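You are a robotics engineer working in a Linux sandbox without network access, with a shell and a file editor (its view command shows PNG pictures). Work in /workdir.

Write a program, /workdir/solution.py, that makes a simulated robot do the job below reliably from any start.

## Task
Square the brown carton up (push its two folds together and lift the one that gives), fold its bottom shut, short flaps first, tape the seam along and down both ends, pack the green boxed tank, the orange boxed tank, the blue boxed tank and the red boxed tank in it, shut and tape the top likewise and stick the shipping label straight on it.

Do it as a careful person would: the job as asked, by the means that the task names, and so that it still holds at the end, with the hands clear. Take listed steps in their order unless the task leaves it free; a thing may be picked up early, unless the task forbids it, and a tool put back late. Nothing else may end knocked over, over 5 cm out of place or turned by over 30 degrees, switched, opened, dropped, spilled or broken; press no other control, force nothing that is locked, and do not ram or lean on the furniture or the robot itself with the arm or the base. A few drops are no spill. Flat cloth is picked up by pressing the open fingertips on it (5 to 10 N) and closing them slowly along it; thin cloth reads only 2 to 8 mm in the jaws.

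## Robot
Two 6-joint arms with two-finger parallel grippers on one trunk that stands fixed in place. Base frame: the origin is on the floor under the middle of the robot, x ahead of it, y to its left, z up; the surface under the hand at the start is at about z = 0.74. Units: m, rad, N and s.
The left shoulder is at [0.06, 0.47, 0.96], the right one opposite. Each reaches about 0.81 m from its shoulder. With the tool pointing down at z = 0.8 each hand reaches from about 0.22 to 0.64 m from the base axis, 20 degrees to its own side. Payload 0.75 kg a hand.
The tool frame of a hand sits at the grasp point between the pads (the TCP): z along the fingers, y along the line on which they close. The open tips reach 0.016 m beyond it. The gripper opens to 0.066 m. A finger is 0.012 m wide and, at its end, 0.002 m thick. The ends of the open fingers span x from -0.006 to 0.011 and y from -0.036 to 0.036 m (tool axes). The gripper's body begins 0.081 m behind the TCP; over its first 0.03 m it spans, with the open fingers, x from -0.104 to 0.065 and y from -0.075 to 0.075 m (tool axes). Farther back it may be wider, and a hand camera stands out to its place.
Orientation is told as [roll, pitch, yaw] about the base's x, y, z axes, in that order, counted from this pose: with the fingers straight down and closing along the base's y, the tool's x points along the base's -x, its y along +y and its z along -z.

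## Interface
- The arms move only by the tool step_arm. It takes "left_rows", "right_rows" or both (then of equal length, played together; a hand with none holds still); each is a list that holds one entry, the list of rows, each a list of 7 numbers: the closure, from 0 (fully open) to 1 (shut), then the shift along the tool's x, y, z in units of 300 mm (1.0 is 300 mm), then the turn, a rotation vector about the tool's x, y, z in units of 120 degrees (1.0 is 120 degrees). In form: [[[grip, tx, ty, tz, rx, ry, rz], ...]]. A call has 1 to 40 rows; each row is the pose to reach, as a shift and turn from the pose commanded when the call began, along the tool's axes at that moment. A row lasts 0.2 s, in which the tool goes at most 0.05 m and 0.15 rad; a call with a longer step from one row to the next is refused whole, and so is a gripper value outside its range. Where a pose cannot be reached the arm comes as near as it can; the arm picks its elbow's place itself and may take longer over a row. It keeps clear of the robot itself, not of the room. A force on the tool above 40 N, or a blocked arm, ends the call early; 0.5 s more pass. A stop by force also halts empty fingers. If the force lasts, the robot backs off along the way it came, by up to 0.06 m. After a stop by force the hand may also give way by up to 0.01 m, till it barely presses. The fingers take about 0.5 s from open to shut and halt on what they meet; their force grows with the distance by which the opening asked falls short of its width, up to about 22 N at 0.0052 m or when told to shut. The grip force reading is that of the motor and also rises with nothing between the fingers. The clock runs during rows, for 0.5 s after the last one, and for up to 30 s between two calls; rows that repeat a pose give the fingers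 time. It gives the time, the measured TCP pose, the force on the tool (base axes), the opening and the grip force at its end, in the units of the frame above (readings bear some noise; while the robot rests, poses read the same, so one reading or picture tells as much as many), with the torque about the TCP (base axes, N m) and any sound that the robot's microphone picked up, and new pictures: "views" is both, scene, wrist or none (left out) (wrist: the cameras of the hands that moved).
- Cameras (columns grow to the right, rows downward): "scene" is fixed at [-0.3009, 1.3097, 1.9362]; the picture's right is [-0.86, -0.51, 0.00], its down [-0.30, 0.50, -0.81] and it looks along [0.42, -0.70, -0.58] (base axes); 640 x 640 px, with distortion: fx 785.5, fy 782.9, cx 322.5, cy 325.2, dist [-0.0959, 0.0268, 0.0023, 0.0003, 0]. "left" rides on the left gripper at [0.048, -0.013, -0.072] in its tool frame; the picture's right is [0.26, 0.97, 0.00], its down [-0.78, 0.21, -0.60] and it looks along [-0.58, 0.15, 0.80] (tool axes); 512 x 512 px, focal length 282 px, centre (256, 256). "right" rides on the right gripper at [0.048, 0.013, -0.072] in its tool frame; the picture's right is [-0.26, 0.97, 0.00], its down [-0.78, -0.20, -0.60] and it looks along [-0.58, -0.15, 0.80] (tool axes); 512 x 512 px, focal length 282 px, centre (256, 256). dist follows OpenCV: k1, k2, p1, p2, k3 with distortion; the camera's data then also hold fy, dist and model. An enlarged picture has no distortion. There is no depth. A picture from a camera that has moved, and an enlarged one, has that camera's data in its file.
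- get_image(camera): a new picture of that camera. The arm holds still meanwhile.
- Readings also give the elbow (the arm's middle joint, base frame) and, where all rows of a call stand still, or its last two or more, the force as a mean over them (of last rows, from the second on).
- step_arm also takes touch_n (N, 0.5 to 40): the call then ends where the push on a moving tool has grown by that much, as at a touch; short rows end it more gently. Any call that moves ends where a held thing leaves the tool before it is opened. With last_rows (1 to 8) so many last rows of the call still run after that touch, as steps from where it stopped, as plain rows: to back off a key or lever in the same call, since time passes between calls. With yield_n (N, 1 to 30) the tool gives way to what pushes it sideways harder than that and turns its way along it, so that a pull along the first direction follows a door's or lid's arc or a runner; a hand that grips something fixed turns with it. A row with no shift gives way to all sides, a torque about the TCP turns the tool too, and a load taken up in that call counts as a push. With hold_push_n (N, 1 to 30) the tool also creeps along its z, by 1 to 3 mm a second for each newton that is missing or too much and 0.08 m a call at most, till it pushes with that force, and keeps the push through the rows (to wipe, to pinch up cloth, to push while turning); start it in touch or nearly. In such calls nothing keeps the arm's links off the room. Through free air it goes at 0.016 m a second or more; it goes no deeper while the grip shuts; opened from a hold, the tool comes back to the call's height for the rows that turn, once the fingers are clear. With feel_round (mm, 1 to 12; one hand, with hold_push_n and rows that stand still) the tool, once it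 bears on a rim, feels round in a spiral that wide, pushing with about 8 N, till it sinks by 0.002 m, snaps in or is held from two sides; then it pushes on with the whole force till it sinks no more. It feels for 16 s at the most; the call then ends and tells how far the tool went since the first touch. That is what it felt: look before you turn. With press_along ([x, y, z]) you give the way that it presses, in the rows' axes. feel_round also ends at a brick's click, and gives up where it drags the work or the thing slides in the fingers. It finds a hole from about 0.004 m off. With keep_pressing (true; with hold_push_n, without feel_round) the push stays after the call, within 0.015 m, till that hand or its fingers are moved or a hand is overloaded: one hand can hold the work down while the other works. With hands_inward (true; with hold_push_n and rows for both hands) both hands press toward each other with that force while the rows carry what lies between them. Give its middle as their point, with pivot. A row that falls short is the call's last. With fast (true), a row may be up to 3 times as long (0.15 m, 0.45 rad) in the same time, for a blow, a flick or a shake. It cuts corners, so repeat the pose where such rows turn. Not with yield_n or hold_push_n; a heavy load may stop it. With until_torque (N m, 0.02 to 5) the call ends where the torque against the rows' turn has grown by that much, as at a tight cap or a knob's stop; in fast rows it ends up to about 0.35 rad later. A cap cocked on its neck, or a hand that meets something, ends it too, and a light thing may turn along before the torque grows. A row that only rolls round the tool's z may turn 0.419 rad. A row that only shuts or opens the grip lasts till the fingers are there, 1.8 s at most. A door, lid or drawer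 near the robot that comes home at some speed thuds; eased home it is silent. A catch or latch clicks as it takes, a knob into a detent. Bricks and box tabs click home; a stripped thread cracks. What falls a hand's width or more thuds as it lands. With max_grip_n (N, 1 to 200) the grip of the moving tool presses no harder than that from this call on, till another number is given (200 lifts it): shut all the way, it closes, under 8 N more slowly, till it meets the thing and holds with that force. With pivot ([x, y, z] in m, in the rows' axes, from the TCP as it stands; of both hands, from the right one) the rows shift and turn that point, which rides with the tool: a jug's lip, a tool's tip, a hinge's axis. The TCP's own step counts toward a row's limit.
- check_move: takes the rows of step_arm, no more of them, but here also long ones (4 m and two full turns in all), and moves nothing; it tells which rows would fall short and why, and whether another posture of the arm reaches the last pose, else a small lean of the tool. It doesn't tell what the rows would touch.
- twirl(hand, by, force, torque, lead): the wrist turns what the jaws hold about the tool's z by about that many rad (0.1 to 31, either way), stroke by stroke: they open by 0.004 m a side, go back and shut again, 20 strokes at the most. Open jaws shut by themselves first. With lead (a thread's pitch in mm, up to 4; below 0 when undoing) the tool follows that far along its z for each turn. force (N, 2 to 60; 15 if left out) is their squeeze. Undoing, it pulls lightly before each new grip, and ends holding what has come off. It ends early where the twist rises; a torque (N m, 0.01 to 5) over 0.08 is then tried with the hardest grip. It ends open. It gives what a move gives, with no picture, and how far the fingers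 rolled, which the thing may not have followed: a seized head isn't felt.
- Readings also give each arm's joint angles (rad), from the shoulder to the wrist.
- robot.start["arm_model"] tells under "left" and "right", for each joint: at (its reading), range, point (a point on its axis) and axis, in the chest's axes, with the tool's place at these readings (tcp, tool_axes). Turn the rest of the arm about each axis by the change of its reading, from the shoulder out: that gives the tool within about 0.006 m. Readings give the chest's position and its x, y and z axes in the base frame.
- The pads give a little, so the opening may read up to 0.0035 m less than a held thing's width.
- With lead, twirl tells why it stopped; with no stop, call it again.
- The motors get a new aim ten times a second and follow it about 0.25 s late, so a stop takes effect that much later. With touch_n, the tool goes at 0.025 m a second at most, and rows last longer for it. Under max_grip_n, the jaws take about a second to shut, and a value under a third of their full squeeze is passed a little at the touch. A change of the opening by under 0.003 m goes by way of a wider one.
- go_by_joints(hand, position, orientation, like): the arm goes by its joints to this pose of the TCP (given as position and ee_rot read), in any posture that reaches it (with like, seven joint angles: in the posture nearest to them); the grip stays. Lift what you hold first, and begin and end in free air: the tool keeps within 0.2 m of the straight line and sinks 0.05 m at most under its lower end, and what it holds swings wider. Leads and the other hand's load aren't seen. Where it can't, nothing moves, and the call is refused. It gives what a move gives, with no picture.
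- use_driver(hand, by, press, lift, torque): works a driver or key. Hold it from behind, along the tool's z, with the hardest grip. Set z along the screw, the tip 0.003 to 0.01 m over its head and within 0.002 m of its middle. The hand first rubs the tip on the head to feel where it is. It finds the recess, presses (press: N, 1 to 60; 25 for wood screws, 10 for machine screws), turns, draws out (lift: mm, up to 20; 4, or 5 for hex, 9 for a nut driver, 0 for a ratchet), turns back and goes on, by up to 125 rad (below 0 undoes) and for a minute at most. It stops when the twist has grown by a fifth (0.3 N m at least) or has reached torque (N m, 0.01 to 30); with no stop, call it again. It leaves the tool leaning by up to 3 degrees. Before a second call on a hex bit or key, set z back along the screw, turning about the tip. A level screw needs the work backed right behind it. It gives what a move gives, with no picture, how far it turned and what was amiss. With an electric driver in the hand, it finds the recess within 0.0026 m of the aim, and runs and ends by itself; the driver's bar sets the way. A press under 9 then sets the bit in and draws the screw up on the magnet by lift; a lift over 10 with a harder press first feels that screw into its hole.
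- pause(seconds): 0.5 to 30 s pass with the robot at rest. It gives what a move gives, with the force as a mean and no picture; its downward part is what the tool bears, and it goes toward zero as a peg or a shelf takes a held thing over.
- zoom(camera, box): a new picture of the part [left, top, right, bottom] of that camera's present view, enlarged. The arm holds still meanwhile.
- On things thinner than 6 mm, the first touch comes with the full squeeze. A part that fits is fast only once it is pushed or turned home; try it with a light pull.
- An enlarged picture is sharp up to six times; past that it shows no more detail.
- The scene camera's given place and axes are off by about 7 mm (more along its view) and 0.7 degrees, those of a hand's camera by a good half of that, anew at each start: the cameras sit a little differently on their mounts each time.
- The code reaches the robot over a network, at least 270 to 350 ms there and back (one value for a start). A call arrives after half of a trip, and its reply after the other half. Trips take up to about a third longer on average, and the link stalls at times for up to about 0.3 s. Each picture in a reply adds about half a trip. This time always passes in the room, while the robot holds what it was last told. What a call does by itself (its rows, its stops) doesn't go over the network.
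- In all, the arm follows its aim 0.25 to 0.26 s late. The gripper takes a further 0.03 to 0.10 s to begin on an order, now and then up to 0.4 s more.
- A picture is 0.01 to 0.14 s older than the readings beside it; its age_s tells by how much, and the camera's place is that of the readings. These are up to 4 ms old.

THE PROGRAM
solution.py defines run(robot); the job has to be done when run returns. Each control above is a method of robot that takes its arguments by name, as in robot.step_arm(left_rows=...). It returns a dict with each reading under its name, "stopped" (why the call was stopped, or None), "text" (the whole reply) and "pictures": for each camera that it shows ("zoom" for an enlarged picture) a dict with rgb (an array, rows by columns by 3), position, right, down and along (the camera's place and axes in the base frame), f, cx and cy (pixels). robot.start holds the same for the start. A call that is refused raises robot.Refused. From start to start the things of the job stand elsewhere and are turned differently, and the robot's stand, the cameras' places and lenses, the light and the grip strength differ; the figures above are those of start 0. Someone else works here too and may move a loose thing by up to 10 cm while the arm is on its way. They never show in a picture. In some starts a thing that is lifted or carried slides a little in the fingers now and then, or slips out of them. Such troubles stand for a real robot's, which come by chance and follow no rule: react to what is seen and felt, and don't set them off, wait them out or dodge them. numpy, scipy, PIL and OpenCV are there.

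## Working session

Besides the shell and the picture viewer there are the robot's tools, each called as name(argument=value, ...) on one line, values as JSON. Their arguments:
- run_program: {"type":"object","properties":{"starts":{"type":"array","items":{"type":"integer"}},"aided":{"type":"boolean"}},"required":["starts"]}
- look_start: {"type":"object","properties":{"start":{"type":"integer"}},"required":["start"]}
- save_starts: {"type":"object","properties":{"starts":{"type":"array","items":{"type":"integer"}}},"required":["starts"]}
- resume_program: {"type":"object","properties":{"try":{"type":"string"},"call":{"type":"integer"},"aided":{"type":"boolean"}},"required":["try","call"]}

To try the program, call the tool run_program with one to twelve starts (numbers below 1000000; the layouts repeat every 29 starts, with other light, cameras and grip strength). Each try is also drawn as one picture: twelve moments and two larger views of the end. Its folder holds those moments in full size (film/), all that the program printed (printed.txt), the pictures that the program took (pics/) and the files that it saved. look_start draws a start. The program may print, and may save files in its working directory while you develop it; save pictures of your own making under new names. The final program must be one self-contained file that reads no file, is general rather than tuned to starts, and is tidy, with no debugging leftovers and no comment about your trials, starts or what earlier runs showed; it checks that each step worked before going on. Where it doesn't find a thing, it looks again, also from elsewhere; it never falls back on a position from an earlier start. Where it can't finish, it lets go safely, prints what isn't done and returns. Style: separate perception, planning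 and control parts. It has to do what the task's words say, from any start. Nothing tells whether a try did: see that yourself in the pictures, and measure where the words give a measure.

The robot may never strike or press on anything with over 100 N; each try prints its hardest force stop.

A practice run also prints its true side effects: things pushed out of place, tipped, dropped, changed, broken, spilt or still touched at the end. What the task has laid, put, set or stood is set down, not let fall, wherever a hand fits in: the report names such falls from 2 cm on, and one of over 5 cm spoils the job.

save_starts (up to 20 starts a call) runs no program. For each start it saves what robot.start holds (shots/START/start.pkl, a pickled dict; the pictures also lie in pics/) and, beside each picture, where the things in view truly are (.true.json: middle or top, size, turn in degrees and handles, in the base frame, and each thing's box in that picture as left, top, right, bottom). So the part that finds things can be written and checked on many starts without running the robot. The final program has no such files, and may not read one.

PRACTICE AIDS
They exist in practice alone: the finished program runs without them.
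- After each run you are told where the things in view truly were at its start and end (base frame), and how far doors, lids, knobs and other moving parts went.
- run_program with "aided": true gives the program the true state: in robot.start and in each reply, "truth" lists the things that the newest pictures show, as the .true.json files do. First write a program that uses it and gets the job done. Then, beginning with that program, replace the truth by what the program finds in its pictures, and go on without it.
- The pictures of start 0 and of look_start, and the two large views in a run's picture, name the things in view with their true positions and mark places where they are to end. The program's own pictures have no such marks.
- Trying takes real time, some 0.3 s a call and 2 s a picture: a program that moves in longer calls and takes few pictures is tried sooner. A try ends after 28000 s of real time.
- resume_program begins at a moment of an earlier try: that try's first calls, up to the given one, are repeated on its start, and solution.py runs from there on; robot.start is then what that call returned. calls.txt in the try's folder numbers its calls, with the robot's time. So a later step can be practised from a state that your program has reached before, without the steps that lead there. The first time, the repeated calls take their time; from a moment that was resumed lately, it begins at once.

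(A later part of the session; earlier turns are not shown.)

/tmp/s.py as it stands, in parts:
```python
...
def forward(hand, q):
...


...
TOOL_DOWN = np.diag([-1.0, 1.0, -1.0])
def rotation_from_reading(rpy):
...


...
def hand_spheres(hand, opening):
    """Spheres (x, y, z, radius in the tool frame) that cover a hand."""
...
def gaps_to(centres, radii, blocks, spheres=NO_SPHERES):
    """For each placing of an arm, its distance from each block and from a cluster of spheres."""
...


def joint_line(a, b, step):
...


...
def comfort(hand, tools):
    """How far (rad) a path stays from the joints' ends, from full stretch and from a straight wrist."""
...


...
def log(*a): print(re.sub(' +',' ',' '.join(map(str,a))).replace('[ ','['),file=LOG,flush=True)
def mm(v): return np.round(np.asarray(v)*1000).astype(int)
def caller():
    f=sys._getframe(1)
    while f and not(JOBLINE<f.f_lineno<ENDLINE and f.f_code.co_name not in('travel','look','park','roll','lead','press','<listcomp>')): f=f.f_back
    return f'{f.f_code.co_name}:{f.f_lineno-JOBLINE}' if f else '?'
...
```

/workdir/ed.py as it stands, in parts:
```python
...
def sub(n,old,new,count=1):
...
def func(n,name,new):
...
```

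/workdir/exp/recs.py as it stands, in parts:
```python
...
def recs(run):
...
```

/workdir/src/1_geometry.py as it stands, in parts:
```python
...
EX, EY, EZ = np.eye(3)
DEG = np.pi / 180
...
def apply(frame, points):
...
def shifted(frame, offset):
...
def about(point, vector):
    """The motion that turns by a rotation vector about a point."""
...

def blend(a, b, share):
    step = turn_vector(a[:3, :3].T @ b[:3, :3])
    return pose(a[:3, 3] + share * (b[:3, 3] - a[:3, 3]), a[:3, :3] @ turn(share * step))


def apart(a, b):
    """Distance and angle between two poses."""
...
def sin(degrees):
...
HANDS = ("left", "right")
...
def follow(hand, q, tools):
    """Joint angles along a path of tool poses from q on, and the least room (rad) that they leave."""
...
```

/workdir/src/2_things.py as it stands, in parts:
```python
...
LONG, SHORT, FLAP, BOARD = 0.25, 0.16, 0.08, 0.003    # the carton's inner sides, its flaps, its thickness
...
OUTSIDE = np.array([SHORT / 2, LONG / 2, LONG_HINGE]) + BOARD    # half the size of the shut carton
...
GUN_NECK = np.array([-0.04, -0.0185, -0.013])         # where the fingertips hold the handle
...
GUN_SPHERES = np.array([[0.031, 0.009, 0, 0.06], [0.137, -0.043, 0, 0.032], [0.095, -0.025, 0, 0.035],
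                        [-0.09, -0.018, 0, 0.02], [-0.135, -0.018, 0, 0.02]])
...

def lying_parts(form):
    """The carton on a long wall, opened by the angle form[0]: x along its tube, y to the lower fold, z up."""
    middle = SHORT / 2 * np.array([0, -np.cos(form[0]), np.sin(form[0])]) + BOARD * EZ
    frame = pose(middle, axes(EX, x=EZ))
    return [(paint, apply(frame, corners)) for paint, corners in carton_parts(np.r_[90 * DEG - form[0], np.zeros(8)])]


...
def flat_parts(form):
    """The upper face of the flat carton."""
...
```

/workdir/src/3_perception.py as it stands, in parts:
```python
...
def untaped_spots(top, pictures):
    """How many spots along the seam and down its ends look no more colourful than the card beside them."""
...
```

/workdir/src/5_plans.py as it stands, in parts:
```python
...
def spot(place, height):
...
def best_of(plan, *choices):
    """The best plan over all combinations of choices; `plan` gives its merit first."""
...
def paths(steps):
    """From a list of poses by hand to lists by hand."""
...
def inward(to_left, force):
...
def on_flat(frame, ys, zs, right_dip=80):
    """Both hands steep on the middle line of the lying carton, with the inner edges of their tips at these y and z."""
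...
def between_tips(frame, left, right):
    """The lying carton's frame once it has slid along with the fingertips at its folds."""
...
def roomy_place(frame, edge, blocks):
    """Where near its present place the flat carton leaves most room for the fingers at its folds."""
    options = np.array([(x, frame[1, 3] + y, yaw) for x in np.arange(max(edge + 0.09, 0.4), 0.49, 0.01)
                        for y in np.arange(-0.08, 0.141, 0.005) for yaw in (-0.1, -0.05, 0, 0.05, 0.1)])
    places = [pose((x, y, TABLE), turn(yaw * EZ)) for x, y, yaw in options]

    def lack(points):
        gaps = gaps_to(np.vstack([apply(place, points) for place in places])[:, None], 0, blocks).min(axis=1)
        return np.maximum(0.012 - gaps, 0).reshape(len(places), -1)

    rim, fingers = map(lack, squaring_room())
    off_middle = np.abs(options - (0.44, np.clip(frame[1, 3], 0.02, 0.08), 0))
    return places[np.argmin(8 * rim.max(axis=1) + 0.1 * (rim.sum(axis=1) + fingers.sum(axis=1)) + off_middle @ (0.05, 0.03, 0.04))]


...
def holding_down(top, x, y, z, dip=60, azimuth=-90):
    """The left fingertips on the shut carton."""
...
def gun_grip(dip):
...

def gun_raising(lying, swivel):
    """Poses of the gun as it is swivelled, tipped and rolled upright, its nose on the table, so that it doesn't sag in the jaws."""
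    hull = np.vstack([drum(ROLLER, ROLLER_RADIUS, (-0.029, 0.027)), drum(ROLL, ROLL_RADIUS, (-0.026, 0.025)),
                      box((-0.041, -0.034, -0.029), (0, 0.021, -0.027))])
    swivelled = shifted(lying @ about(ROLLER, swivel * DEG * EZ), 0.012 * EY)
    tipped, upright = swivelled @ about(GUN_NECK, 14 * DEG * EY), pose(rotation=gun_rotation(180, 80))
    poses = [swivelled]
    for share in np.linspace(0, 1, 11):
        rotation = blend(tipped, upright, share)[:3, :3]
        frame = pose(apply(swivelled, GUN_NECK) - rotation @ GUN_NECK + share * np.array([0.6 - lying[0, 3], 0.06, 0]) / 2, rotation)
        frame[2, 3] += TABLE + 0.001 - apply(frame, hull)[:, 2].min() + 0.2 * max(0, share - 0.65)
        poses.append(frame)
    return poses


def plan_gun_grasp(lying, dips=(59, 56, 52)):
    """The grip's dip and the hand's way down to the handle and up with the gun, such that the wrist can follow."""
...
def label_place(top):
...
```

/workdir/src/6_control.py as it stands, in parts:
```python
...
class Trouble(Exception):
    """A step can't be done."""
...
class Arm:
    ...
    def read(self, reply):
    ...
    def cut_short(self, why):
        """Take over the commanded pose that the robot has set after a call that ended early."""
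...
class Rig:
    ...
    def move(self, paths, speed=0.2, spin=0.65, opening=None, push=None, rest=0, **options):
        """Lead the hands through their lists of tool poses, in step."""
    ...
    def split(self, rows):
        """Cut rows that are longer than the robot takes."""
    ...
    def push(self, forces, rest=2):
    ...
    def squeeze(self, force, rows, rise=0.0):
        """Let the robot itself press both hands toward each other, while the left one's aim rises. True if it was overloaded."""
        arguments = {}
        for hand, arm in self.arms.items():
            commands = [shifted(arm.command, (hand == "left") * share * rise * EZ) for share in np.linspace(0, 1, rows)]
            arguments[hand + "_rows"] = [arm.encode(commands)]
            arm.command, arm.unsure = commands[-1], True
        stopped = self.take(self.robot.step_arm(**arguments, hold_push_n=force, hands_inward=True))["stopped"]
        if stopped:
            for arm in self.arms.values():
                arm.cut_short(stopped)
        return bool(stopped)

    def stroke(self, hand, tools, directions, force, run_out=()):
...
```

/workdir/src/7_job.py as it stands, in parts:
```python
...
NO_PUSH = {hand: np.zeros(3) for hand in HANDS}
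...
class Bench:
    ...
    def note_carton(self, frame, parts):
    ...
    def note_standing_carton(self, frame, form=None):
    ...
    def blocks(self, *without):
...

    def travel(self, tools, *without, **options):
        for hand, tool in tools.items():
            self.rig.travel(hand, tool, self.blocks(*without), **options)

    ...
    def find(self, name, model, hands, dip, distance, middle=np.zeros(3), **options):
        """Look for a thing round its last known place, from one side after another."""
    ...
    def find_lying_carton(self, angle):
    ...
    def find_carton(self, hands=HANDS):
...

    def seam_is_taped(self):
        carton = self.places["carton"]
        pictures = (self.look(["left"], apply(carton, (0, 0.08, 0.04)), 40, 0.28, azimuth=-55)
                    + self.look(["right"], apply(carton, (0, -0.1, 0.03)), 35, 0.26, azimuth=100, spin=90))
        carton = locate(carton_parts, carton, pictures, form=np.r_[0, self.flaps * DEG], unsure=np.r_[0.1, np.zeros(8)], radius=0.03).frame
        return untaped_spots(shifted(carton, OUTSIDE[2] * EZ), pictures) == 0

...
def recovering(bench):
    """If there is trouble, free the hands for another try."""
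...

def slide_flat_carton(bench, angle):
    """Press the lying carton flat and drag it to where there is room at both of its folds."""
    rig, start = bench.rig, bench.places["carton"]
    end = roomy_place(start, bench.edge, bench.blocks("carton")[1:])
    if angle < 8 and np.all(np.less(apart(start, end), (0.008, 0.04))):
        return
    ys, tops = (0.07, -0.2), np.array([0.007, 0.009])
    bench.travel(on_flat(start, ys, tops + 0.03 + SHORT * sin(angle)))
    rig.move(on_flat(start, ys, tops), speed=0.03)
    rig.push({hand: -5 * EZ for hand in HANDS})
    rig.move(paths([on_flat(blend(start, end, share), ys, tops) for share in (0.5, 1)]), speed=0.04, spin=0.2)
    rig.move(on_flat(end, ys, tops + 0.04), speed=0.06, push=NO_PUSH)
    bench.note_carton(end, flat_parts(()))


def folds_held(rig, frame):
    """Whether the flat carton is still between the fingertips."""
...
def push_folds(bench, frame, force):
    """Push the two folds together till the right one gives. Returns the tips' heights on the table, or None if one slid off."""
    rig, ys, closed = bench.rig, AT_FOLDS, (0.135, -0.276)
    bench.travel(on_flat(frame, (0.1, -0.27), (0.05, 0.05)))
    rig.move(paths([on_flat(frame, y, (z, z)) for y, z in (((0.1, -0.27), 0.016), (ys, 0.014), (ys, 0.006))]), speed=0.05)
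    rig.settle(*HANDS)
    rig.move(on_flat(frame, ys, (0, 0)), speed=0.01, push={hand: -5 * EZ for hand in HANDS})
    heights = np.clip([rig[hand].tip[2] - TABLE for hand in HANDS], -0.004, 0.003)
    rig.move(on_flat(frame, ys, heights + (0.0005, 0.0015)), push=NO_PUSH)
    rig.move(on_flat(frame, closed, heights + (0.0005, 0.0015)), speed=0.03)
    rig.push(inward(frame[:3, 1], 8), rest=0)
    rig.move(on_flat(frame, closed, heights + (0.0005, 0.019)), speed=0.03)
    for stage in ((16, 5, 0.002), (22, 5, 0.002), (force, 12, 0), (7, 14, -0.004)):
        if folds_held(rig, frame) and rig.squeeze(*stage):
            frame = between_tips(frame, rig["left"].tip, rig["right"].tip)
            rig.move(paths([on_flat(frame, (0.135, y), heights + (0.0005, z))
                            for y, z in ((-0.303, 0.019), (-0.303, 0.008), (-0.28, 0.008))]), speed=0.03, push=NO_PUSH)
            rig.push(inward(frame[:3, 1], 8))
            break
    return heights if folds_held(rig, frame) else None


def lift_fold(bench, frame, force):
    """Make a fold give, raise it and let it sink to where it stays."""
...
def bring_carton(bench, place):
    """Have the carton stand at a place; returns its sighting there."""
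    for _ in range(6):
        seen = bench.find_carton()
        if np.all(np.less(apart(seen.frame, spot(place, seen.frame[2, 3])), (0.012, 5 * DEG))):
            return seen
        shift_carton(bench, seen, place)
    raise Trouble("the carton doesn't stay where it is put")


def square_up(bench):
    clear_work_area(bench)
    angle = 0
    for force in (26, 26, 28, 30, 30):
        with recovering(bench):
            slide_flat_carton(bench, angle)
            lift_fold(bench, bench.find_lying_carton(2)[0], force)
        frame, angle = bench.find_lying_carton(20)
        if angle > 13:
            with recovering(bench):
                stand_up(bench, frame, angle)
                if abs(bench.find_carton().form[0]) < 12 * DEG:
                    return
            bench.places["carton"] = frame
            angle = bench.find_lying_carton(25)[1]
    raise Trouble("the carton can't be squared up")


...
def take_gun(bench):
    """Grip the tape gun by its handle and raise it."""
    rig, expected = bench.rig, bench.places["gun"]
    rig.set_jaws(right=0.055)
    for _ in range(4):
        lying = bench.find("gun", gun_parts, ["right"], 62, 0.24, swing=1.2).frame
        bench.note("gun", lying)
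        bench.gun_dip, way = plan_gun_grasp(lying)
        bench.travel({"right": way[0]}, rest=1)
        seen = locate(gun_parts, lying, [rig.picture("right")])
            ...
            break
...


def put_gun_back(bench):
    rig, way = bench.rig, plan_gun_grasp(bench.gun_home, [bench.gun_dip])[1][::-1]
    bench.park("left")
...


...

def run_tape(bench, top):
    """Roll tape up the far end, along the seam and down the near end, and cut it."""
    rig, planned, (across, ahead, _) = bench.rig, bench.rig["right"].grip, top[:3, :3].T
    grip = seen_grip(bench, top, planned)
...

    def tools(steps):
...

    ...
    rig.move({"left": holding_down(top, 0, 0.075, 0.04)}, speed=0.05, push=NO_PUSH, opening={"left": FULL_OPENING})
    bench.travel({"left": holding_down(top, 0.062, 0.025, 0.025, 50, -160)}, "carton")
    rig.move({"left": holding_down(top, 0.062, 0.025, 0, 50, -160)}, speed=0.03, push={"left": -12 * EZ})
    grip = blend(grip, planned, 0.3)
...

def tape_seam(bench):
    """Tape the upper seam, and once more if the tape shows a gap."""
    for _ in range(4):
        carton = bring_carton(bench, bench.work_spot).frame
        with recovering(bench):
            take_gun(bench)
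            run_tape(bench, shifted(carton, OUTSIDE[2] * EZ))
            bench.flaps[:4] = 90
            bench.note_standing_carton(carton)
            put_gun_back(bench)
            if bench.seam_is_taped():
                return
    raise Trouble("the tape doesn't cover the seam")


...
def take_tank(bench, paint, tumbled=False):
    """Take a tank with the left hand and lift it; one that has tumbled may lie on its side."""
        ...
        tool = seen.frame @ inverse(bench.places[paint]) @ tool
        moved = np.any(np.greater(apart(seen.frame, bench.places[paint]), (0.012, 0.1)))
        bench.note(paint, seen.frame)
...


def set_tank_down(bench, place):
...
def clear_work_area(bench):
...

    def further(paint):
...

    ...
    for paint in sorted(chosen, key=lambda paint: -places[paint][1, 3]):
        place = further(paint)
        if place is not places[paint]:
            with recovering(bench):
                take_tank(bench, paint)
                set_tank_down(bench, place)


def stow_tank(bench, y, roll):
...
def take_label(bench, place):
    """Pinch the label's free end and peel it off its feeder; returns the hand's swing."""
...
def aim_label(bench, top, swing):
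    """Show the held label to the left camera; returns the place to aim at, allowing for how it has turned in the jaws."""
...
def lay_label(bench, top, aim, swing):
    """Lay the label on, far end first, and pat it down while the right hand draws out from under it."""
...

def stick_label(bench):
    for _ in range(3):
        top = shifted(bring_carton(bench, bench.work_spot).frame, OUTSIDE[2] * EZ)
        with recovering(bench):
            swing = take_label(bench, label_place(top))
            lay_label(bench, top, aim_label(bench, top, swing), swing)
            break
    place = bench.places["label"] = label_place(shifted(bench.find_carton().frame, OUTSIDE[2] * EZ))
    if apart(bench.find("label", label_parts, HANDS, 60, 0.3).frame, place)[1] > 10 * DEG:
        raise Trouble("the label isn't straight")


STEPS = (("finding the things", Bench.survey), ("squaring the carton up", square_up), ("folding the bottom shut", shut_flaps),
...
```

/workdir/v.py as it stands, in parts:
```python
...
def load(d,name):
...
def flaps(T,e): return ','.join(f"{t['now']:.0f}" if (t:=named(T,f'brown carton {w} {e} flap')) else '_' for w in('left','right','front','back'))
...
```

```bash
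cd /workdir && cat > /tmp/e10.py <<'E'
from ed import *
# the shut carton is an obstacle for the left hand
sub(7,'''def run_tape(bench, top):
    """Roll tape up the far end, along the seam and down the near end, and cut it."""
''','''def run_tape(bench, carton):
    """Roll tape up the far end, along the seam and down the near end, and cut it."""
    top = top_of(carton)
''')
sub(7,'''    bench.travel({"left": holding_down(top, 0.062, 0.025, 0.025, 50, -160)}, "carton")
''','''    bench.flaps[:4] = 90
    bench.note_standing_carton(carton)
    bench.travel({"left": holding_down(top, 0.062, 0.025, 0.025, 50, -160)})
''')
func(7,'tape_seam','''def tape_seam(bench):
    """Tape the upper seam, and once more if the tape shows a gap."""
    for _ in range(4):
        bring_carton(bench, bench.work_spot)
        with recovering(bench):
            take_gun(bench)
            run_tape(bench, bench.check_carton())
            put_gun_back(bench)
            if bench.seam_is_taped():
                return
    raise Trouble("the tape doesn't cover the seam")
''')
sub(7,'''    def travel(self, tools, *without, **options):
        for hand, tool in tools.items():
            self.rig.travel(hand, tool, self.blocks(*without), **options)''','''    def travel(self, tools, **options):
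        for hand, tool in tools.items():
            self.rig.travel(hand, tool, self.blocks(), **options)''')
sub(7,'''    def seam_is_taped(self):''','''    def check_carton(self):
        """The carton's frame as both hands saw it, unless the left one now sees it elsewhere."""
        before = self.places["carton"]
        if is_near(self.find_carton(["left"]).frame, before, 0.008, 3):
            self.places["carton"] = before
        return self.places["carton"]

    def seam_is_taped(self):''')
sub(7,'untaped_spots(shifted(carton, OUTSIDE[2] * EZ), pictures)','untaped_spots(top_of(carton), pictures)')
func(7,'stick_label','''def stick_label(bench):
    for _ in range(3):
        top = top_of(bring_carton(bench, bench.work_spot).frame)
        with recovering(bench):
            swing = take_label(bench, label_place(top))
            top = top_of(bench.check_carton())
            lay_label(bench, top, aim_label(bench, top, swing), swing)
            break
    place = bench.places["label"] = label_place(top_of(bench.find_carton().frame))
    if not is_near(bench.find("label", label_parts, HANDS, 60, 0.3).frame, place, 0.04, 10):
        raise Trouble("the label isn't straight on the carton")
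''')
sub(2,'''def lying_parts(form):''','''def top_of(carton):
    return shifted(carton, OUTSIDE[2] * EZ)


def lying_parts(form):''')
# raising the gun clear of the carton and the feeder
sub(5,'def gun_raising(lying, swivel):','def gun_raising(lying, swivel, aside):')
sub(5,'swivel * DEG * EZ), 0.012 * EY)','swivel * DEG * EZ), aside * EY)')
func(5,'plan_gun_grasp','''def plan_gun_grasp(lying, blocks, dips=(59, 56, 52)):
    """The grip's dip and the hand's way down to the handle and up with the gun, such that the wrist can follow."""
    def plan(dip, cant, skew, swivel, aside):
        grip, guns, hand = gun_grip(dip), gun_raising(lying, skew + swivel, aside), hand_spheres("right", 0.022)
        tool = lying @ about(GUN_NECK * (1, 1, 0), np.array([cant, 0, skew]) * DEG) @ grip
        way = [shifted(tool, 0.055 * EZ), tool] + [gun @ grip for gun in guns]
        spheres = np.vstack([GUN_SPHERES, np.c_[apply(grip, hand[:, :3]), hand[:, 3]]])
        gaps = gaps_to(np.array([apply(gun, spheres[:, :3]) for gun in guns]), spheres[:, 3], blocks).min(axis=0)
        return (min(comfort("right", way), 0.1) - 4 * np.maximum(0.012 - gaps, 0).sum()
                - np.abs([dip - 59, cant, skew, swivel, aside - 0.012]) @ (0.008, 0.004, 0.003, 0.0005, 0.3)), dip, way
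    return best_of(plan, dips, (0, -4, 4), (0, -6, -12, -18), (0, -12), (0.012, 0, -0.012, -0.024))
''')
sub(7,'plan_gun_grasp(lying)','plan_gun_grasp(lying, bench.blocks("gun")[1:])')
sub(7,'plan_gun_grasp(bench.gun_home, [bench.gun_dip])','plan_gun_grasp(bench.gun_home, bench.blocks()[1:], [bench.gun_dip])')
# squeeze
sub(5,'np.arange(max(edge + 0.09, 0.4), 0.49, 0.01)','np.arange(max(edge + 0.07, 0.39), 0.47, 0.01)')
sub(5,'''(0.44, np.clip(frame[1, 3], 0.02, 0.08), 0))''','(0.405, np.clip(frame[1, 3], 0.02, 0.08), 0))')
sub(5,'off_middle @ (0.05, 0.03, 0.04)','off_middle @ (0.12, 0.03, 0.04)')
sub(5,'''"""Where near its present place the flat carton leaves most room for the fingers at its folds."""''','''"""Where the flat carton leaves room for the fingers at its folds, near enough for the arms to push hard."""''')
func(7,'slide_flat_carton','''def slide_flat_carton(bench, angle, end):
    """Press the lying carton flat and drag it to a place."""
    rig, start, ys, tops = bench.rig, bench.places["carton"], (0.07, -0.2), np.array([0.007, 0.009])
    bench.travel(on_flat(start, ys, tops + 0.03 + SHORT * sin(angle)))
    rig.move(on_flat(start, ys, tops), speed=0.03)
    rig.push({hand: -5 * EZ for hand in HANDS})
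    rig.move(paths([on_flat(blend(start, end, share), ys, tops) for share in (0.5, 1)]), speed=0.04, spin=0.2)
    rig.move(on_flat(end, ys, tops + 0.04), speed=0.06, push=NO_PUSH)
    bench.note_carton(end, flat_parts(()))


def bring_flat_carton(bench, angle):
    """Have the carton lie flat where there is room at both of its folds; returns its frame there."""
    for _ in range(3):
        end = roomy_place(bench.places["carton"], bench.edge, bench.blocks("carton")[1:])
        if angle > 8 or not is_near(bench.places["carton"], end, 0.008, 2.3):
            slide_flat_carton(bench, angle, end)
        frame, angle = bench.find_lying_carton(2)
        if is_near(frame, end, 0.018, 5):
            break
    return frame
''')
sub(7,'''            slide_flat_carton(bench, angle)
            lift_fold(bench, bench.find_lying_carton(2)[0], force)''','''            lift_fold(bench, bring_flat_carton(bench, angle), force)''')
sub(7,'for force in (26, 26, 28, 30, 30):','for force in (26, 24, 28, 26, 30, 24):')
sub(7,'''        if folds_held(rig, frame) and rig.squeeze(*stage):
            frame = between_tips(frame, rig["left"].tip, rig["right"].tip)
            rig.move(paths([on_flat(frame, (0.135, y), heights + (0.0005, z))
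                            for y, z in ((-0.303, 0.019), (-0.303, 0.008), (-0.28, 0.008))]), speed=0.03, push=NO_PUSH)
            rig.push(inward(frame[:3, 1], 8))
            break
''','''        if folds_held(rig, frame):
            rig.squeeze(*stage)
''')
sub(6,''' while the left one's aim rises. True if it was overloaded."""''',''' while the left one's aim rises."""''')
sub(6,'''                arm.cut_short(stopped)
        return bool(stopped)
''','''                arm.cut_short(stopped)
            raise Trouble(stopped)
''')
sub(7,'''        place = further(paint)
        if place is not places[paint]:
            with recovering(bench):
                take_tank(bench, paint)
                set_tank_down(bench, place)
''','''        place = further(paint)
        for tumbled in (False, True) * (place is not places[paint]):
            with recovering(bench):
                take_tank(bench, paint, tumbled)
                set_tank_down(bench, place)
                break
''')
sub(7,'if np.all(np.less(apart(seen.frame, spot(place, seen.frame[2, 3])), (0.012, 5 * DEG))):','if is_near(seen.frame, spot(place, seen.frame[2, 3]), 0.012, 5):')
sub(7,'moved = np.any(np.greater(apart(seen.frame, bench.places[paint]), (0.012, 0.1)))','moved = not is_near(seen.frame, bench.places[paint], 0.012, 6)')
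sub(1,'def blend(','''def is_near(a, b, distance, degrees):
    return bool(np.all(np.less(apart(a, b), (distance, degrees * DEG))))


def blend(''')
E
PYTHONPATH=. python3 /tmp/e10.py; grep -n 'travel(.*"carton")\|travel(.*"label")' src/7_job.py; cat src/1_geometry.py | head -120; cat exp/harness.py
```

```text
import re
from contextlib import contextmanager, suppress
from functools import partial
from itertools import product

import cv2
import numpy as np
from scipy.optimize import least_squares
from scipy.spatial.distance import cdist
from scipy.spatial.transform import Rotation

# ======================================================================
# Geometry
# ======================================================================

EX, EY, EZ = np.eye(3)
DEG = np.pi / 180


def unit(v):
    v = np.asarray(v, float)
    return v / np.linalg.norm(v)


def turn(vector):
    """Rotation matrix of a rotation vector."""
    return cv2.Rodrigues(np.asarray(vector, float))[0]


def turn_vector(matrix):
    return Rotation.from_matrix(matrix).as_rotvec()


def pose(position=(0, 0, 0), rotation=None):
    out = np.eye(4)
    out[:3, 3] = position
    if rotation is not None:
        out[:3, :3] = rotation
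    return out


def inverse(frame):
    return pose(-frame[:3, :3].T @ frame[:3, 3], frame[:3, :3].T)


def apply(frame, points):
    return np.asarray(points, float) @ frame[:3, :3].T + frame[:3, 3]


def shifted(frame, offset):
    return pose(frame[:3, 3] + offset, frame[:3, :3])


def about(point, vector):
    """The motion that turns by a rotation vector about a point."""
    point, rotation = np.asarray(point, float), turn(vector)
    return pose(point - rotation @ point, rotation)


def axes(z, x=None, y=None):
    """Rotation with the given z axis, and its x or y axis as near as may be to the given one."""
    z = unit(z)
    if x is None:
        x = np.cross(y, z)
    x = unit(np.asarray(x, float) - z * (z @ x))
    return np.c_[x, np.cross(z, x), z]


def is_near(a, b, distance, degrees):
    return bool(np.all(np.less(apart(a, b), (distance, degrees * DEG))))


def blend(a, b, share):
    step = turn_vector(a[:3, :3].T @ b[:3, :3])
    return pose(a[:3, 3] + share * (b[:3, 3] - a[:3, 3]), a[:3, :3] @ turn(share * step))


def apart(a, b):
    """Distance and angle between two poses."""
    return (np.linalg.norm(a[:3, 3] - b[:3, 3]),
            np.linalg.norm(turn_vector(a[:3, :3].T @ b[:3, :3])))


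def wrap(angle, period=2 * np.pi):
    return (angle + period / 2) % period - period / 2


def heading(azimuth, dip=0.0):
    """Unit vector with this azimuth that points `dip` below the horizon."""
    return np.array([np.cos(azimuth) * np.cos(dip), np.sin(azimuth) * np.cos(dip), -np.sin(dip)])


def pointing(azimuth, dip, roll=0):
    """Rotation whose z axis has this azimuth and dip; at roll 0 its x axis is the lower side. In degrees."""
    return axes(heading(azimuth * DEG, dip * DEG), x=heading(azimuth * DEG, (dip + 90) * DEG)) @ turn(EZ * roll * DEG)


def sin(degrees):
    return np.sin(degrees * DEG)


def cos(degrees):
    return np.cos(degrees * DEG)


def yaw_of(frame):
    return np.arctan2(frame[1, 0], frame[0, 0])


def level(frame, height):
    """A frame laid flat at a height."""
    return pose((*frame[:2, 3], height), turn(yaw_of(frame) * EZ))


def offset_of(frame):
    return np.r_[frame[:3, 3], turn_vector(frame[:3, :3])]


# ======================================================================
# Arm kinematics

# ---------------- development harness ----------------
import pickle,time,traceback,sys
np.set_printoptions(precision=4,suppress=True,linewidth=200)
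LOG=open('log.txt','w'); META=open('meta.pkl','wb'); MARKS=open('marks.pkl','wb'); SEEN=open('seen.pkl','wb'); CAMS=open('cams.pkl','wb')
def log(*a): print(re.sub(' +',' ',' '.join(map(str,a))).replace('[ ','['),file=LOG,flush=True)
def mm(v): return np.round(np.asarray(v)*1000).astype(int)
def caller():
    f=sys._getframe(1)
    while f and not(JOBLINE<f.f_lineno<ENDLINE and f.f_code.co_name not in('travel','look','park','roll','lead','press','<listcomp>')): f=f.f_back
    return f'{f.f_code.co_name}:{f.f_lineno-JOBLINE}' if f else '?'
class Rec:
    def __init__(s,robot,n=0): s._r=robot; s.start=robot.start; s.Refused=robot.Refused; s.n=n; s.f=open('rec.pkl','wb'); s.bench=None; s.last=robot.start; s.busy=False
    def __getattr__(s,name):
        def call(**k):
            s.n+=1; r=s.last=getattr(s._r,name)(**k); who=caller()
            d={a:b for a,b in r.items() if a!='pictures'}; d.update(n=s.n,call=name,args=k,wall=time.time(),who=who,zero={h:a.zero for h,a in s.bench.rig.arms.items()},carton=s.bench.places.get('carton'),grip=s.bench.rig['right'].grip)
            pickle.dump(d,s.f); s.f.flush()
            if name=='step_arm' and SHOTS and re.match(SHOTS,who) and 'LOCAL' not in globals():
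                im=s.zoom(camera='scene',box=[235,225,475,465])['pictures']['zoom']['rgb']; pickle.dump(dict(n=s.n-1,who=who,rgb=cv2.resize(im,(400,400),interpolation=cv2.INTER_AREA)),CAMS); CAMS.flush()
            return r
        return call
_picture=Rig.picture
def picture(s,h):
    p=_picture(s,h); a=s[h]; p.n=s.robot.n
    pickle.dump(dict(n=p.n,who=caller(),h=h,reading=a.reading,width=a.width,beside=p.beside,truth=s.robot.last.get('truth'),f=p.focal,cx=p.centre[0]+.5,cy=p.centre[1]+.5,png=cv2.imencode('.png',p.raw)[1],cal=dict(zero=a.zero,mount=a.mount,gain=a.gain)),META); META.flush(); return p
Rig.picture=picture
_let_go=let_go
def let_go(b): e=sys.exc_info()[1]; log('SETBACK',b.rig.robot.n,str(e)[:70],*[f'{f.name}:{f.lineno-JOBLINE}' for f in traceback.extract_tb(e.__traceback__) if JOBLINE<f.lineno<ENDLINE][1:]); _let_go(b)
_pressing=Arm.pressing; FELT=open('felt.txt','w')
def pressing(s,d):
    r=_pressing(s,d); print(caller().split(':')[-1],f'{r[0]:.1f}',*mm((apply(s.goal,s.point)-apply(s.tool,s.point))@d),sep=',',file=FELT,flush=True); return r
Arm.pressing=pressing
_locate=locate
def locate(model,near,pictures,*a,**k):
    s=_locate(model,near,pictures,*a,**k)
    pickle.dump(dict(who=caller(),ns=[p.n for p in pictures],name=model.__qualname__.split('.')[0],parts=model(s.form),near=near,frame=s.frame,form=s.form,support=s.support,count=s.count,args={a:b for a,b in k.items() if a!='context'}),SEEN); SEEN.flush(); return s
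def run(robot):
    st=pickle.loads(RESUME) if RESUME else None
    rec=Rec(robot,st['n'] if st else 0); bench=rec.bench=Bench(rec); first=0
    if st:
        first=st['step']; vars(bench).update(st['bench'])
        for h,a in bench.rig.arms.items():
            vars(a).update(st['arms'][h])
            if st.get('mid'): a.read(robot.start); a.aim=a.q; a.unsure=True; a.command=forward(h,a.reading)
    for k in range(first,LAST+2):
        m=dict(n=rec.n,step=k,bench={a:b for a,b in vars(bench).items() if a!='rig'},arms={h:vars(a) for h,a in bench.rig.arms.items()})
        if 'LOCAL' in globals(): m['sim']=robot.save()
        pickle.dump(m,MARKS); MARKS.flush(); log('STEP',k,'call',rec.n,*['edge',mm(bench.edge)]*(k==1))
        if k>LAST or k>=len(STEPS): break
        try: STEPS[k][1](bench)
        except Exception as e:
            tb=e.__traceback__
            while tb.tb_next: tb=tb.tb_next
            V=tb.tb_frame.f_locals
            if 'after' in V: log('q',(V['q']/DEG).round(),(V['after']/DEG).round(),mm(V['spare']))
            log('FAIL',rec.n,repr(e)[:200],*[f'{f.name}:{f.lineno-JOBLINE*(f.lineno>JOBLINE)}' for f in traceback.extract_tb(e.__traceback__)[1:]]); break
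```

```bash
cd /workdir && cat > lint.py <<'E'
#!/usr/bin/env python3
import ast,sys,re,builtins,glob
s=''.join(open(f).read() for f in sorted(glob.glob('/workdir/src/*.py'))); t=ast.parse(s)
loads={n.id for n in ast.walk(t) if isinstance(n,ast.Name) and isinstance(n.ctx,ast.Load)}; attrs={n.attr for n in ast.walk(t) if isinstance(n,ast.Attribute) and isinstance(n.ctx,ast.Load)}
defs=set()
for n in t.body:
    if isinstance(n,(ast.Import,ast.ImportFrom)): defs|={(a.asname or a.name) for a in n.names}
    elif isinstance(n,(ast.FunctionDef,ast.ClassDef)): defs.add(n.name)
    else: defs|={x.id for x in ast.walk(n) if isinstance(x,ast.Name) and isinstance(x.ctx,ast.Store)}
print('unused:',defs-loads-{'run','_'})
F=[n for n in t.body if isinstance(n,ast.FunctionDef)]
for c in t.body:
    if isinstance(c,ast.ClassDef):
        for m in c.body:
            if isinstance(m,ast.FunctionDef):
                F.append(m)
                if m.name not in attrs and not m.name.startswith('__'): print('unused method',c.name,m.name)
for f in F:
    st={n.id for n in ast.walk(f) if isinstance(n,ast.Name) and isinstance(n.ctx,ast.Store)}|{n.arg for n in ast.walk(f) if isinstance(n,ast.arg)}|{n.name for n in ast.walk(f) if isinstance(n,(ast.FunctionDef,ast.ExceptHandler)) and n is not f and n.name}
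    ld={n.id for n in ast.walk(f) if isinstance(n,ast.Name) and isinstance(n.ctx,ast.Load)}
    if u:=st-ld-{'_','self','form'}: print(f.name,'unused',u)
    if u:=ld-st-defs-set(dir(builtins)): print(f.name,'UNDEFINED',u)
print(s.count('\n'),'lines; longest',max(map(len,s.split('\n'))),'; over 140:',sum(len(l)>140 for l in s.split('\n')))
E
chmod +x lint.py; sed -i '/^from functools import partial/d' src/1_geometry.py; ./lint.py; cat loc.py | head -40; grep -n "shots/\|true.json" sim/*.py | head; ls shots
```

```text
unused: {'rotation_from_reading'}
search unused {'merit'}
2094 lines; longest 149 ; over 140: 4
#!/usr/bin/env python3
"""loc.py [layout] [key=value..]: run /tmp/s.py on the local replica (folder /tmp/L<layout>); t=1,2,3 draws those times; v=az,el,span"""
import sys,os,time,traceback,pickle; sys.path.insert(0,'/workdir/sim')
os.environ['OMP_NUM_THREADS']=os.environ['OPENBLAS_NUM_THREADS']='1'
import replica,numpy as np
kw=dict(a.split('=') for a in sys.argv[1:] if '=' in a); pos=[a for a in sys.argv[1:] if '=' not in a]
times=kw.pop('t',None); views=kw.pop('v','20,35,0.8'); cols=int(kw.pop('cols',4)); px=int(kw.pop('n',330)); quiet=kw.pop('q',None); src=kw.pop('src','/tmp/s.py'); at=eval(kw.pop('c','(.42,0,.86)'))
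d=f'/tmp/L{pos[0]}'+kw.pop('d',''); os.makedirs(d,exist_ok=True); os.chdir(d)
r=replica.Robot(int(pos[0]),**{k:eval(v) for k,v in kw.items()}); t0=time.time()
if 'show' in pos: r.frames=pickle.load(open('frames.pkl','rb'))
else:
    S={'LOCAL':True,'SIM':r}; exec(compile(open(src).read(),src,'exec'),S); exec(compile(open('/workdir/sim/fake.py').read(),'fake','exec'),S)
    if S['RESUME']: r.restore(pickle.loads(S['RESUME'])['sim'])
    try: S['run'](r)
    except Exception: traceback.print_exc(limit=-3)
    print(*[l.strip() for l in open('log.txt')][-int(quiet or 200):],sep=' | ')
    print('TIGHT',*[f'{a}{b}.{c}={v:.0f}' for (a,b,c),v in S['TIGHT'].items()]); r.report(); print(f'sim {r.d.time:.0f}s wall {time.time()-t0:.0f}s'); pickle.dump(r.frames,open('frames.pkl','wb'))
if times:
    T=np.linspace(*eval(times.replace(':',','))) if ':' in times else eval('['+times+']')
    r.film(T,cols,px,views=[dict(zip(('az','el','span'),eval(v)),at=at) for v in views.split('/')])
sim/mklayouts.py:4:for d in sorted(glob.glob('/workdir/shots/*'),key=lambda p:int(p.split('/')[-1])):
sim/mklayouts.py:6:    for f in glob.glob(d+'/pics/*.true.json'): T+=json.load(open(f))['things']
0
1
10
11
12
13
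14
15
16
17
18
2
3
4
5
6
7
8
9
```

```bash
cd /workdir && grep -rn "rotation_from_reading" --include=*.py . | grep -v "^./old\|^./runs\|solution" | cut -c1-120 | head; cat sim/mklayouts.py; grep -n "merit" src/3_perception.py; cat two.sh
```

```text
./src/1_geometry.py:208:def rotation_from_reading(rpy):
./dry.py:23:        s.set(hand,pose(position,rotation_from_reading(orientation)),s.q[hand] if like is None else joints_f
./sim/replica.py:157:        T=pose(position,rotation_from_reading(orientation)); q=s.solve(hand,T,joints_from_reading(h
./exp/ctl0.py:16:        s.read={h:pose(r[h+'_position'],rotation_from_reading(r[h+'_ee_rot'])) for h in HANDS}
./exp/recs.py:19:            cmd[a['hand']]=pose(a['position'],rotation_from_reading(a['orientation'])); moved=[a['hand'
import json,pickle,glob,numpy as np,sys
sys.path.insert(0,'/workdir/exp'); from recs import recs
out={}
for d in sorted(glob.glob('/workdir/shots/*'),key=lambda p:int(p.split('/')[-1])):
    n=int(d.split('/')[-1]); T=[]
    for f in glob.glob(d+'/pics/*.true.json'): T+=json.load(open(f))['things']
    for r in sorted(glob.glob(f'/workdir/runs/*_start{n}/rec.pkl')):
        try:
            for x in recs(r.split('/')[-2])[:25]: T+=[t for t in x.get('truth') or [] if t['name'] in('red tape gun','leaflet','shipping label')]
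        except Exception as e: pass
    get=lambda name:next((t for t in T if t['name']==name),None); pr=lambda t:t and [t['centre'],t['yaw']]
    tanks={tuple(t['centre']):t for t in T if t['name']=='boxed tank'}; ts=sorted(tanks.values(),key=lambda t:t['centre'][0]); ts=sorted(ts[:2],key=lambda t:t['centre'][1])+sorted(ts[2:],key=lambda t:t['centre'][1])
    st=pickle.load(open(d+'/start.pkl','rb')); lf=get('leaflet')
    room=[round(lf['centre'][0]-.684,3),round(lf['centre'][1]-.26,3)] if lf else {0:[0,0],2:[0,-.05],3:[.05,0],4:[.05,-.1],6:[.05,0]}.get(n)
    out[n]=dict(room=room or [0,0],carton=pr(get('brown carton')),label=pr(get('shipping label')),gun=pr(get('red tape gun')),tanks=dict(zip(('green','orange','blue','red'),map(pr,ts))),q={h:st[h+'_joint angles'] for h in('left','right')})
    print(n,room,out[n]['carton'],out[n]['gun'],out[n]['label'],len(ts))
    r=out[n]['room']; out[n]['gun']=out[n]['gun'] or [[.459+r[0],-.316+r[1],.769],2]; out[n]['label']=out[n]['label'] or [[.555+r[0],-.45+r[1],.815],-90]
json.dump(out,open('/workdir/sim/layouts.json','w'))
102:        merit = (peak & (ends > 0.5) & (slope > 3)) * slope ** 0.3 * (1 - 0.4 * np.abs(steps[6:-6]) / reach)
103:        best, rows = np.clip(merit.argmax(axis=1), 1, None), np.arange(len(pixels))
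106:        return offsets, merit.max(axis=1) > 0, clear[:, len(steps) // 2 - 6:len(steps) // 2 + 7].min(axis=1) > 0.9
199:    merits = np.zeros((len(yaws), len(places)))
205:                for merit, yaw in zip(merits, yaws):
206:                    merit += weight * sample(evidence, picture.project(places[:, None] + points @ turn(yaw * EZ).T)).mean(axis=1)
207:    while merits.max() > -np.inf:
208:        turned, placed = np.unravel_index(merits.argmax(), merits.shape)
210:        merits[max(turned - 1, 0):turned + 2, np.linalg.norm(places - places[placed], axis=1) < 0.025] = -np.inf
#!/bin/bash
# two.sh A B [args]: two local layouts side by side
a=$1; b=$2; shift 2
(./loc.py $a "$@" > /tmp/la.txt 2>&1 & ./loc.py $b "$@" > /tmp/lb.txt 2>&1; wait); cat /tmp/la.txt; echo ======; cat /tmp/lb.txt
```

```bash
cd /workdir && sed -n 200,216p src/1_geometry.py; head -12 sim/replica.py | cut -c1-200; head -12 exp/recs.py | cut -c1-200; python3 - <<'E'
import json; L=json.load(open('/workdir/sim/layouts.json'))
for k,v in L.items(): print(k,v['room'],v['gun'])
E
```

```text
            q = after
            trail.append(q)
    return trail, room


TOOL_DOWN = np.diag([-1.0, 1.0, -1.0])


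def rotation_from_reading(rpy):
    return Rotation.from_euler("xyz", rpy).as_matrix() @ TOOL_DOWN


def rotation_to_reading(rotation):
    return Rotation.from_matrix(rotation @ TOOL_DOWN).as_euler("xyz").tolist()
"""My own rough MuJoCo replica of the cell, built from measurements, for designing motions."""
import mujoco,numpy as np,cv2,json,pickle,os
from scipy.spatial import ConvexHull
exec(open('/workdir/src/1_geometry.py').read())
K=np.array([62,240,210,78,37,12.0]); SAGK=np.array([43,380,330,60,150,30]); PLAY=np.array([0.003,0.011,0.009,0.002,0.002,0.003])
MASSES=((1,0.79,(0.02,0,0.2)),(2,0.73,(0,0,0.186)),(5,0.72,(-0.008,0,0.1)))
MOUNT={"left": pose([0.0485,-0.013,-0.0725],turn([-0.5437,-0.418,1.265])),"right": pose([0.0482,0.013,-0.072],turn([-0.4476,-0.5825,1.76]))}
MUF=float(os.environ.get("MUF",.4))
def S(v): return ' '.join(f'{x:.6g}' for x in np.ravel(v))
def Q(R): return S(np.roll(Rotation.from_matrix(R).as_quat(),1))
def box(name,lo,hi,extra=''):
    lo,hi=np.array(lo,float),np.array(hi,float); return f'<geom name="{name}" type="box" pos="{S((lo+hi)/2)}" size="{S(abs(hi-lo)/2)}" {extra}/>'
import pickle,numpy as np
for _f in sorted(__import__('glob').glob('/workdir/src/*.py'),key=lambda p:p.replace('_','0')): exec(compile(open(_f).read(),_f,'exec'))
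np.set_printoptions(precision=4,suppress=True,linewidth=200)
def recs(run):
    f=open(f'/workdir/runs/{run}/rec.pkl','rb'); out=[]
    while True:
        try:
            x=pickle.load(f); out+=x if isinstance(x,list) else [x]
        except EOFError: return out
def with_commands(run):
    cmd={h:None for h in HANDS}
    for r in recs(run):
0 [0.0, 0.0] [[0.459, -0.316, 0.769], 2.0]
1 [0.05, -0.05] [[0.583, -0.36, 0.769], -3.0]
2 [0.05, 0.0] [[0.613, -0.293, 0.769], -6.0]
3 [0.057, -0.011] [[0.517, -0.274, 0.769], -3.0]
4 [0.05, -0.1] [[0.509, -0.416, 0.769], 2.0]
5 [0.0, 0.0] [[0.509, -0.311, 0.769], -3.0]
6 [0.05, 0.0] [[0.509, -0.316, 0.769], 2.0]
7 [0.0, 0.0] [[0.459, -0.316, 0.769], 2.0]
8 [0.1, -0.05] [[0.654, -0.337, 0.769], 12.0]
9 [0.0, 0.0] [[0.459, -0.316, 0.769], 2]
10 [0, -0.15] [[0.428, -0.48, 0.769], 3]
18 [0, -0.15] [[0.453, -0.442, 0.769], -5]
30 [0.05, -0.15] [[0.503, -0.462, 0.769], -5]
```

```bash
cd /workdir && PYTHONPATH=. python3 - <<'E'
from ed import *
func(1,'rotation_from_reading','')
d='def rotation_from_reading(rpy): return Rotation.from_euler("xyz", rpy).as_matrix() @ TOOL_DOWN\n'
sub('sim/replica.py','K=np.array([62,240',d+'K=np.array([62,240')
sub('exp/recs.py','def recs(run):',d+'def recs(run):')
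E
cp sim/layouts.json /tmp/old_layouts.json; python3 sim/mklayouts.py | cut -c1-170; python3 - <<'E'
import json; L=json.load(open('/workdir/sim/layouts.json')); O=json.load(open('/tmp/old_layouts.json')); L.update(O)
for k,r in {'12':[.1,0],'14':[0,0],'17':[0,0],'15':[.05,-.1]}.items(): L[k]['room']=r
json.dump(L,open('/workdir/sim/layouts.json','w'))
E
./mk.py 8 out=/tmp/s.py; ./two.sh 16 18 q=12 | cut -c1-900
```

```text
0 [0.0, 0.0] [[0.44, 0.07, 0.742], -90.0] [[0.459, -0.316, 0.769], 2.0] [[0.555, -0.45, 0.815], -90.0] 4
1 [0.05, -0.05] [[0.43, 0.015, 0.742], -75.0] [[0.583, -0.36, 0.769], -3.0] [[0.602, -0.51, 0.815], -105.0] 4
2 [0.05, 0.0] [[0.462, 0.034, 0.742], -101.0] [[0.613, -0.293, 0.769], -6.0] [[0.596, -0.482, 0.815], -89.0] 4
3 [0.057, -0.011] [[0.441, 0.073, 0.742], -78.0] [[0.517, -0.274, 0.769], -3.0] [[0.721, -0.443, 0.815], -100.0] 4
4 [0.05, -0.1] [[0.49, -0.03, 0.742], -90.0] [[0.509, -0.416, 0.769], 2.0] [[0.605, -0.55, 0.815], -90.0] 4
5 [0.0, 0.0] [[0.362, 0.092, 0.742], -88.0] [[0.509, -0.311, 0.769], -3.0] [[0.473, -0.457, 0.815], -103.0] 4
6 [0.05, 0.0] [[0.49, 0.07, 0.742], -90.0] [[0.509, -0.316, 0.769], 2.0] [[0.605, -0.45, 0.815], -90.0] 4
7 [0.0, 0.0] [[0.44, 0.07, 0.742], -90.0] [[0.459, -0.316, 0.769], 2.0] [[0.555, -0.45, 0.815], -90.0] 4
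8 [0.1, -0.05] [[0.447, 0.01, 0.742], -87.0] [[0.654, -0.337, 0.769], 12.0] [[0.677, -0.507, 0.815], -104.0] 4
9 [0.0, 0.0] [[0.44, 0.07, 0.742], -90.0] None [[0.555, -0.45, 0.815], -90.0] 4
10 [0.0, -0.15] [[0.444, -0.12, 0.742], -80.0] [[0.428, -0.48, 0.769], 3.0] [[0.66, -0.533, 0.815], -85.0] 4
11 [0.0, -0.05] [[0.44, 0.02, 0.742], -90.0] [[0.459, -0.366, 0.769], 2.0] [[0.555, -0.5, 0.815], -90.0] 4
12 [0.1, 0.0] [[0.504, 0.06, 0.742], -94.0] [[0.559, -0.316, 0.769], 2.0] [[0.655, -0.45, 0.815], -90.0] 4
13 [0.002, -0.04] [[0.423, -0.003, 0.742], -87.0] [[0.482, -0.346, 0.769], -3.0] [[0.466, -0.521, 0.815], -85.0] 4
14 [0.0, 0.0] [[0.359, 0.076, 0.742], -89.0] [[0.467, -0.315, 0.769], 1.0] [[0.613, -0.47, 0.815], -94.0] 4
15 [0.05, -0.1] [[0.465, -0.041, 0.742], -91.0] [[0.509, -0.416, 0.769], 2.0] [[0.605, -0.55, 0.815], -90.0] 4
16 [0.0, 0.0] [[0.358, 0.056, 0.742], -76.0] [[0.492, -0.287, 0.769], 1.0] [[0.592, -0.463, 0.815], -100.0] 4
17 [0.004, 0.0] [[0.388, 0.067, 0.742], -97.0] [[0.554, -0.3, 0.769], 1.0] [[0.599, -0.458, 0.815], -85.0] 4
18 [-0.002, -0.17] [[0.413, -0.104, 0.742], -71.0] [[0.453, -0.442, 0.769], -5.0] [[0.54, -0.617, 0.815], -83.0] 4
seen 584s [412 -15] 178 [2 -33 0 -34 0 90 90 90 90] | seen 607s [407 -52] 138 [2 -22 0 -24 0 90 90 90 90] | seen 633s [408 -53] 138 [2 -22 91 -24 91 90 90 90 90] | STEP 7 call 297 686s | seen 695s [407 -53] 138 [2 71 91 68 92 90 90 90 90] | seen 716s [409 -53] 138 [2 70 91 68 92 90 90 90 90] | seen 817s [410 -53] 138 [2 90 90 90 90 90 90 90 90] | STEP 8 call 351 817s | seen 821s [410 -53] 138 [2 90 90 90 90 90 90 90 90] | seen 837s [408 -55] 138 [2 90 90 90 90 90 90 90 90] | seen 890s [410 -52] 138 [2 90 90 90 90 90 90 90 90] | FAIL 387 Trouble("the label isn't straight on the carton") stick_label:662 894s
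TIGHT 417r.s=11
CONTACTS left.finger0~tank.green@15.3-486.1 left.finger1~tank.green@15.3-486.1 left.finger0~tank.blue@29.1-575.2 left.finger1~tank.blue@29.1-544.2 left.finger1~table@71.4-72.9 right.finger1~table@71.4-72.9 left.finger0~table@100.8-101.9 carton.front-bottom~right.cam@201.7-209.4 carton~gun.roller@289.1-779.2 carton~gun.plate2@295.2-781.2 carton~gun.roll@337.6-784.4 carton~tank.green@485.3-894.3 left.finger0~tank.orange@501.9-518.8 left.finger1~tank.orange@501.9-576.3 carton~tank.orange@518.0-894.3 tank.blue~tank.green@543.2-575.2 carton~tank.blue@544.3-894.3 left.finger0~tank.red@559.0-576.5 left.finger1~tank.red@559.0-575.1 carton~tank.red@574.4-894.3 carton.back-top~left.bracket@591.4-599.2 carton.front-top~right.bracket@591.5-599.0
MOVED carton 180 gun 4 green 417 orange 407 blue 364 red 447
sim 894s wall 128s
======
seen 441s [400 -74] 139 [2 90 90 90 90 0 0 0 0] | seen 460s [408 -50] 169 [-1 90 90 90 90 0 0 0 0] | seen 496s [414 -15] 179 [2 0 0 0 0 90 90 90 90] | STEP 5 call 212 496s | seen 499s [415 -12] 178 [2 0 0 0 0 90 90 90 90] | seen 537s [413 -13] 179 [2 -34 0 -33 0 90 90 90 90] | seen 566s [414 -12] 178 [2 -34 0 -33 0 90 90 90 90] | seen 596s [415 -15] 178 [2 -34 0 -33 0 90 90 90 90] | seen 627s [414 -15] 179 [2 -34 0 -33 0 90 90 90 90] | STEP 6 call 286 644s | seen 647s [413 -15] 179 [2 -34 0 -33 0 90 90 90 90] | FAIL 299 Trouble('there is no free way for the right hand') shut_top:590 bring_carton:273 find_carton:81 find:68 look:60 travel:47 travel:1284 667s
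TIGHT 256l.q2=6
CONTACTS left.finger0~tank.orange@16.9-576.9 left.finger1~tank.orange@16.9-639.5 left.finger0~tank.red@34.9-638.4 left.finger1~tank.red@34.9-638.4 left.finger0~tank.green@53.3-607.2 left.finger1~tank.green@53.3-548.2 left.finger0~tank.blue@68.1-638.4 left.finger1~tank.blue@68.1-607.2 left.finger1~table@132.9-134.5 right.finger1~table@133.0-134.5 left.finger0~table@162.3-163.4 carton.front-bottom~right.cam@261.9-270.5 carton~gun.roller@349.1-396.6 carton~gun.plate2@355.3-355.9 carton~gun.roll@399.3-401.8 carton~tank.green@547.3-667.4 carton~tank.orange@576.1-667.4 tank.blue~tank.green@603.7-603.9 carton~tank.blue@606.5-667.4 carton~tank.red@638.4-667.4 carton.back-top~left.bracket@654.6-663.1
MOVED carton 82 gun 6 green 305 orange 268 blue 227 red 312
sim 667s wall 87s
```

```bash
cd /workdir && cat > /tmp/x1.py <<'E'
_pt=plan_travel
def plan_travel(start,end,gaps):
    r=_pt(start,end,gaps)
    if r is None:
        log('start',(start/DEG).round(),mm(forward('right',start)[:3,3]),forward('right',start)[:3,2],mm(gaps(np.array([start]))),'end',(end/DEG).round(),mm(gaps(np.array([end]))))
        for q in joint_line(start,end,.015)[:8]: log(mm(gaps(np.array([q]))))
    return r
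E
./mk.py 6 from=/tmp/L18:6 out=/tmp/s.py extra=/tmp/x1.py; ./loc.py 18 d=b | sed 's/|/\n/g' | cut -c1-300 | head -20
```

```text
resume at call 286
STEP 6 call 286 644s 
 seen 647s [414 -14] 179 [2 -34 0 -33 0 90 90 90 90] 
 start [43. 27. 142. 162. 49. -153.] [329 -153 808] [0.4458 0.7438 -0.498 ] [[40 43 434 226 261 310 19 319 184 89 13 86 133 146 296]] end [42. -35. 136. 13. 45. -16.] [[261 178 502 389 378 409 172 376 353 212 145 194 263 267 342]] 
 FAIL 299 ValueError('The truth value of an array with more than one element is ambiguous. Use a.any() or a.all()') shut_top:590 bring_carton:273 find_carton:81 find:68 look:60 travel:47 travel:1282 plan_travel:747 log:32 668s
TIGHT 256l.q2=6
CONTACTS carton~tank.green@643.5-668.0 carton~tank.orange@643.5-668.0 carton~tank.blue@643.5-668.0 carton~tank.red@643.5-668.0 carton.back-top~left.bracket@655.3-663.6
MOVED carton 83 gun 6 green 303 orange 267 blue 227 red 310
sim 668s wall 8s
```

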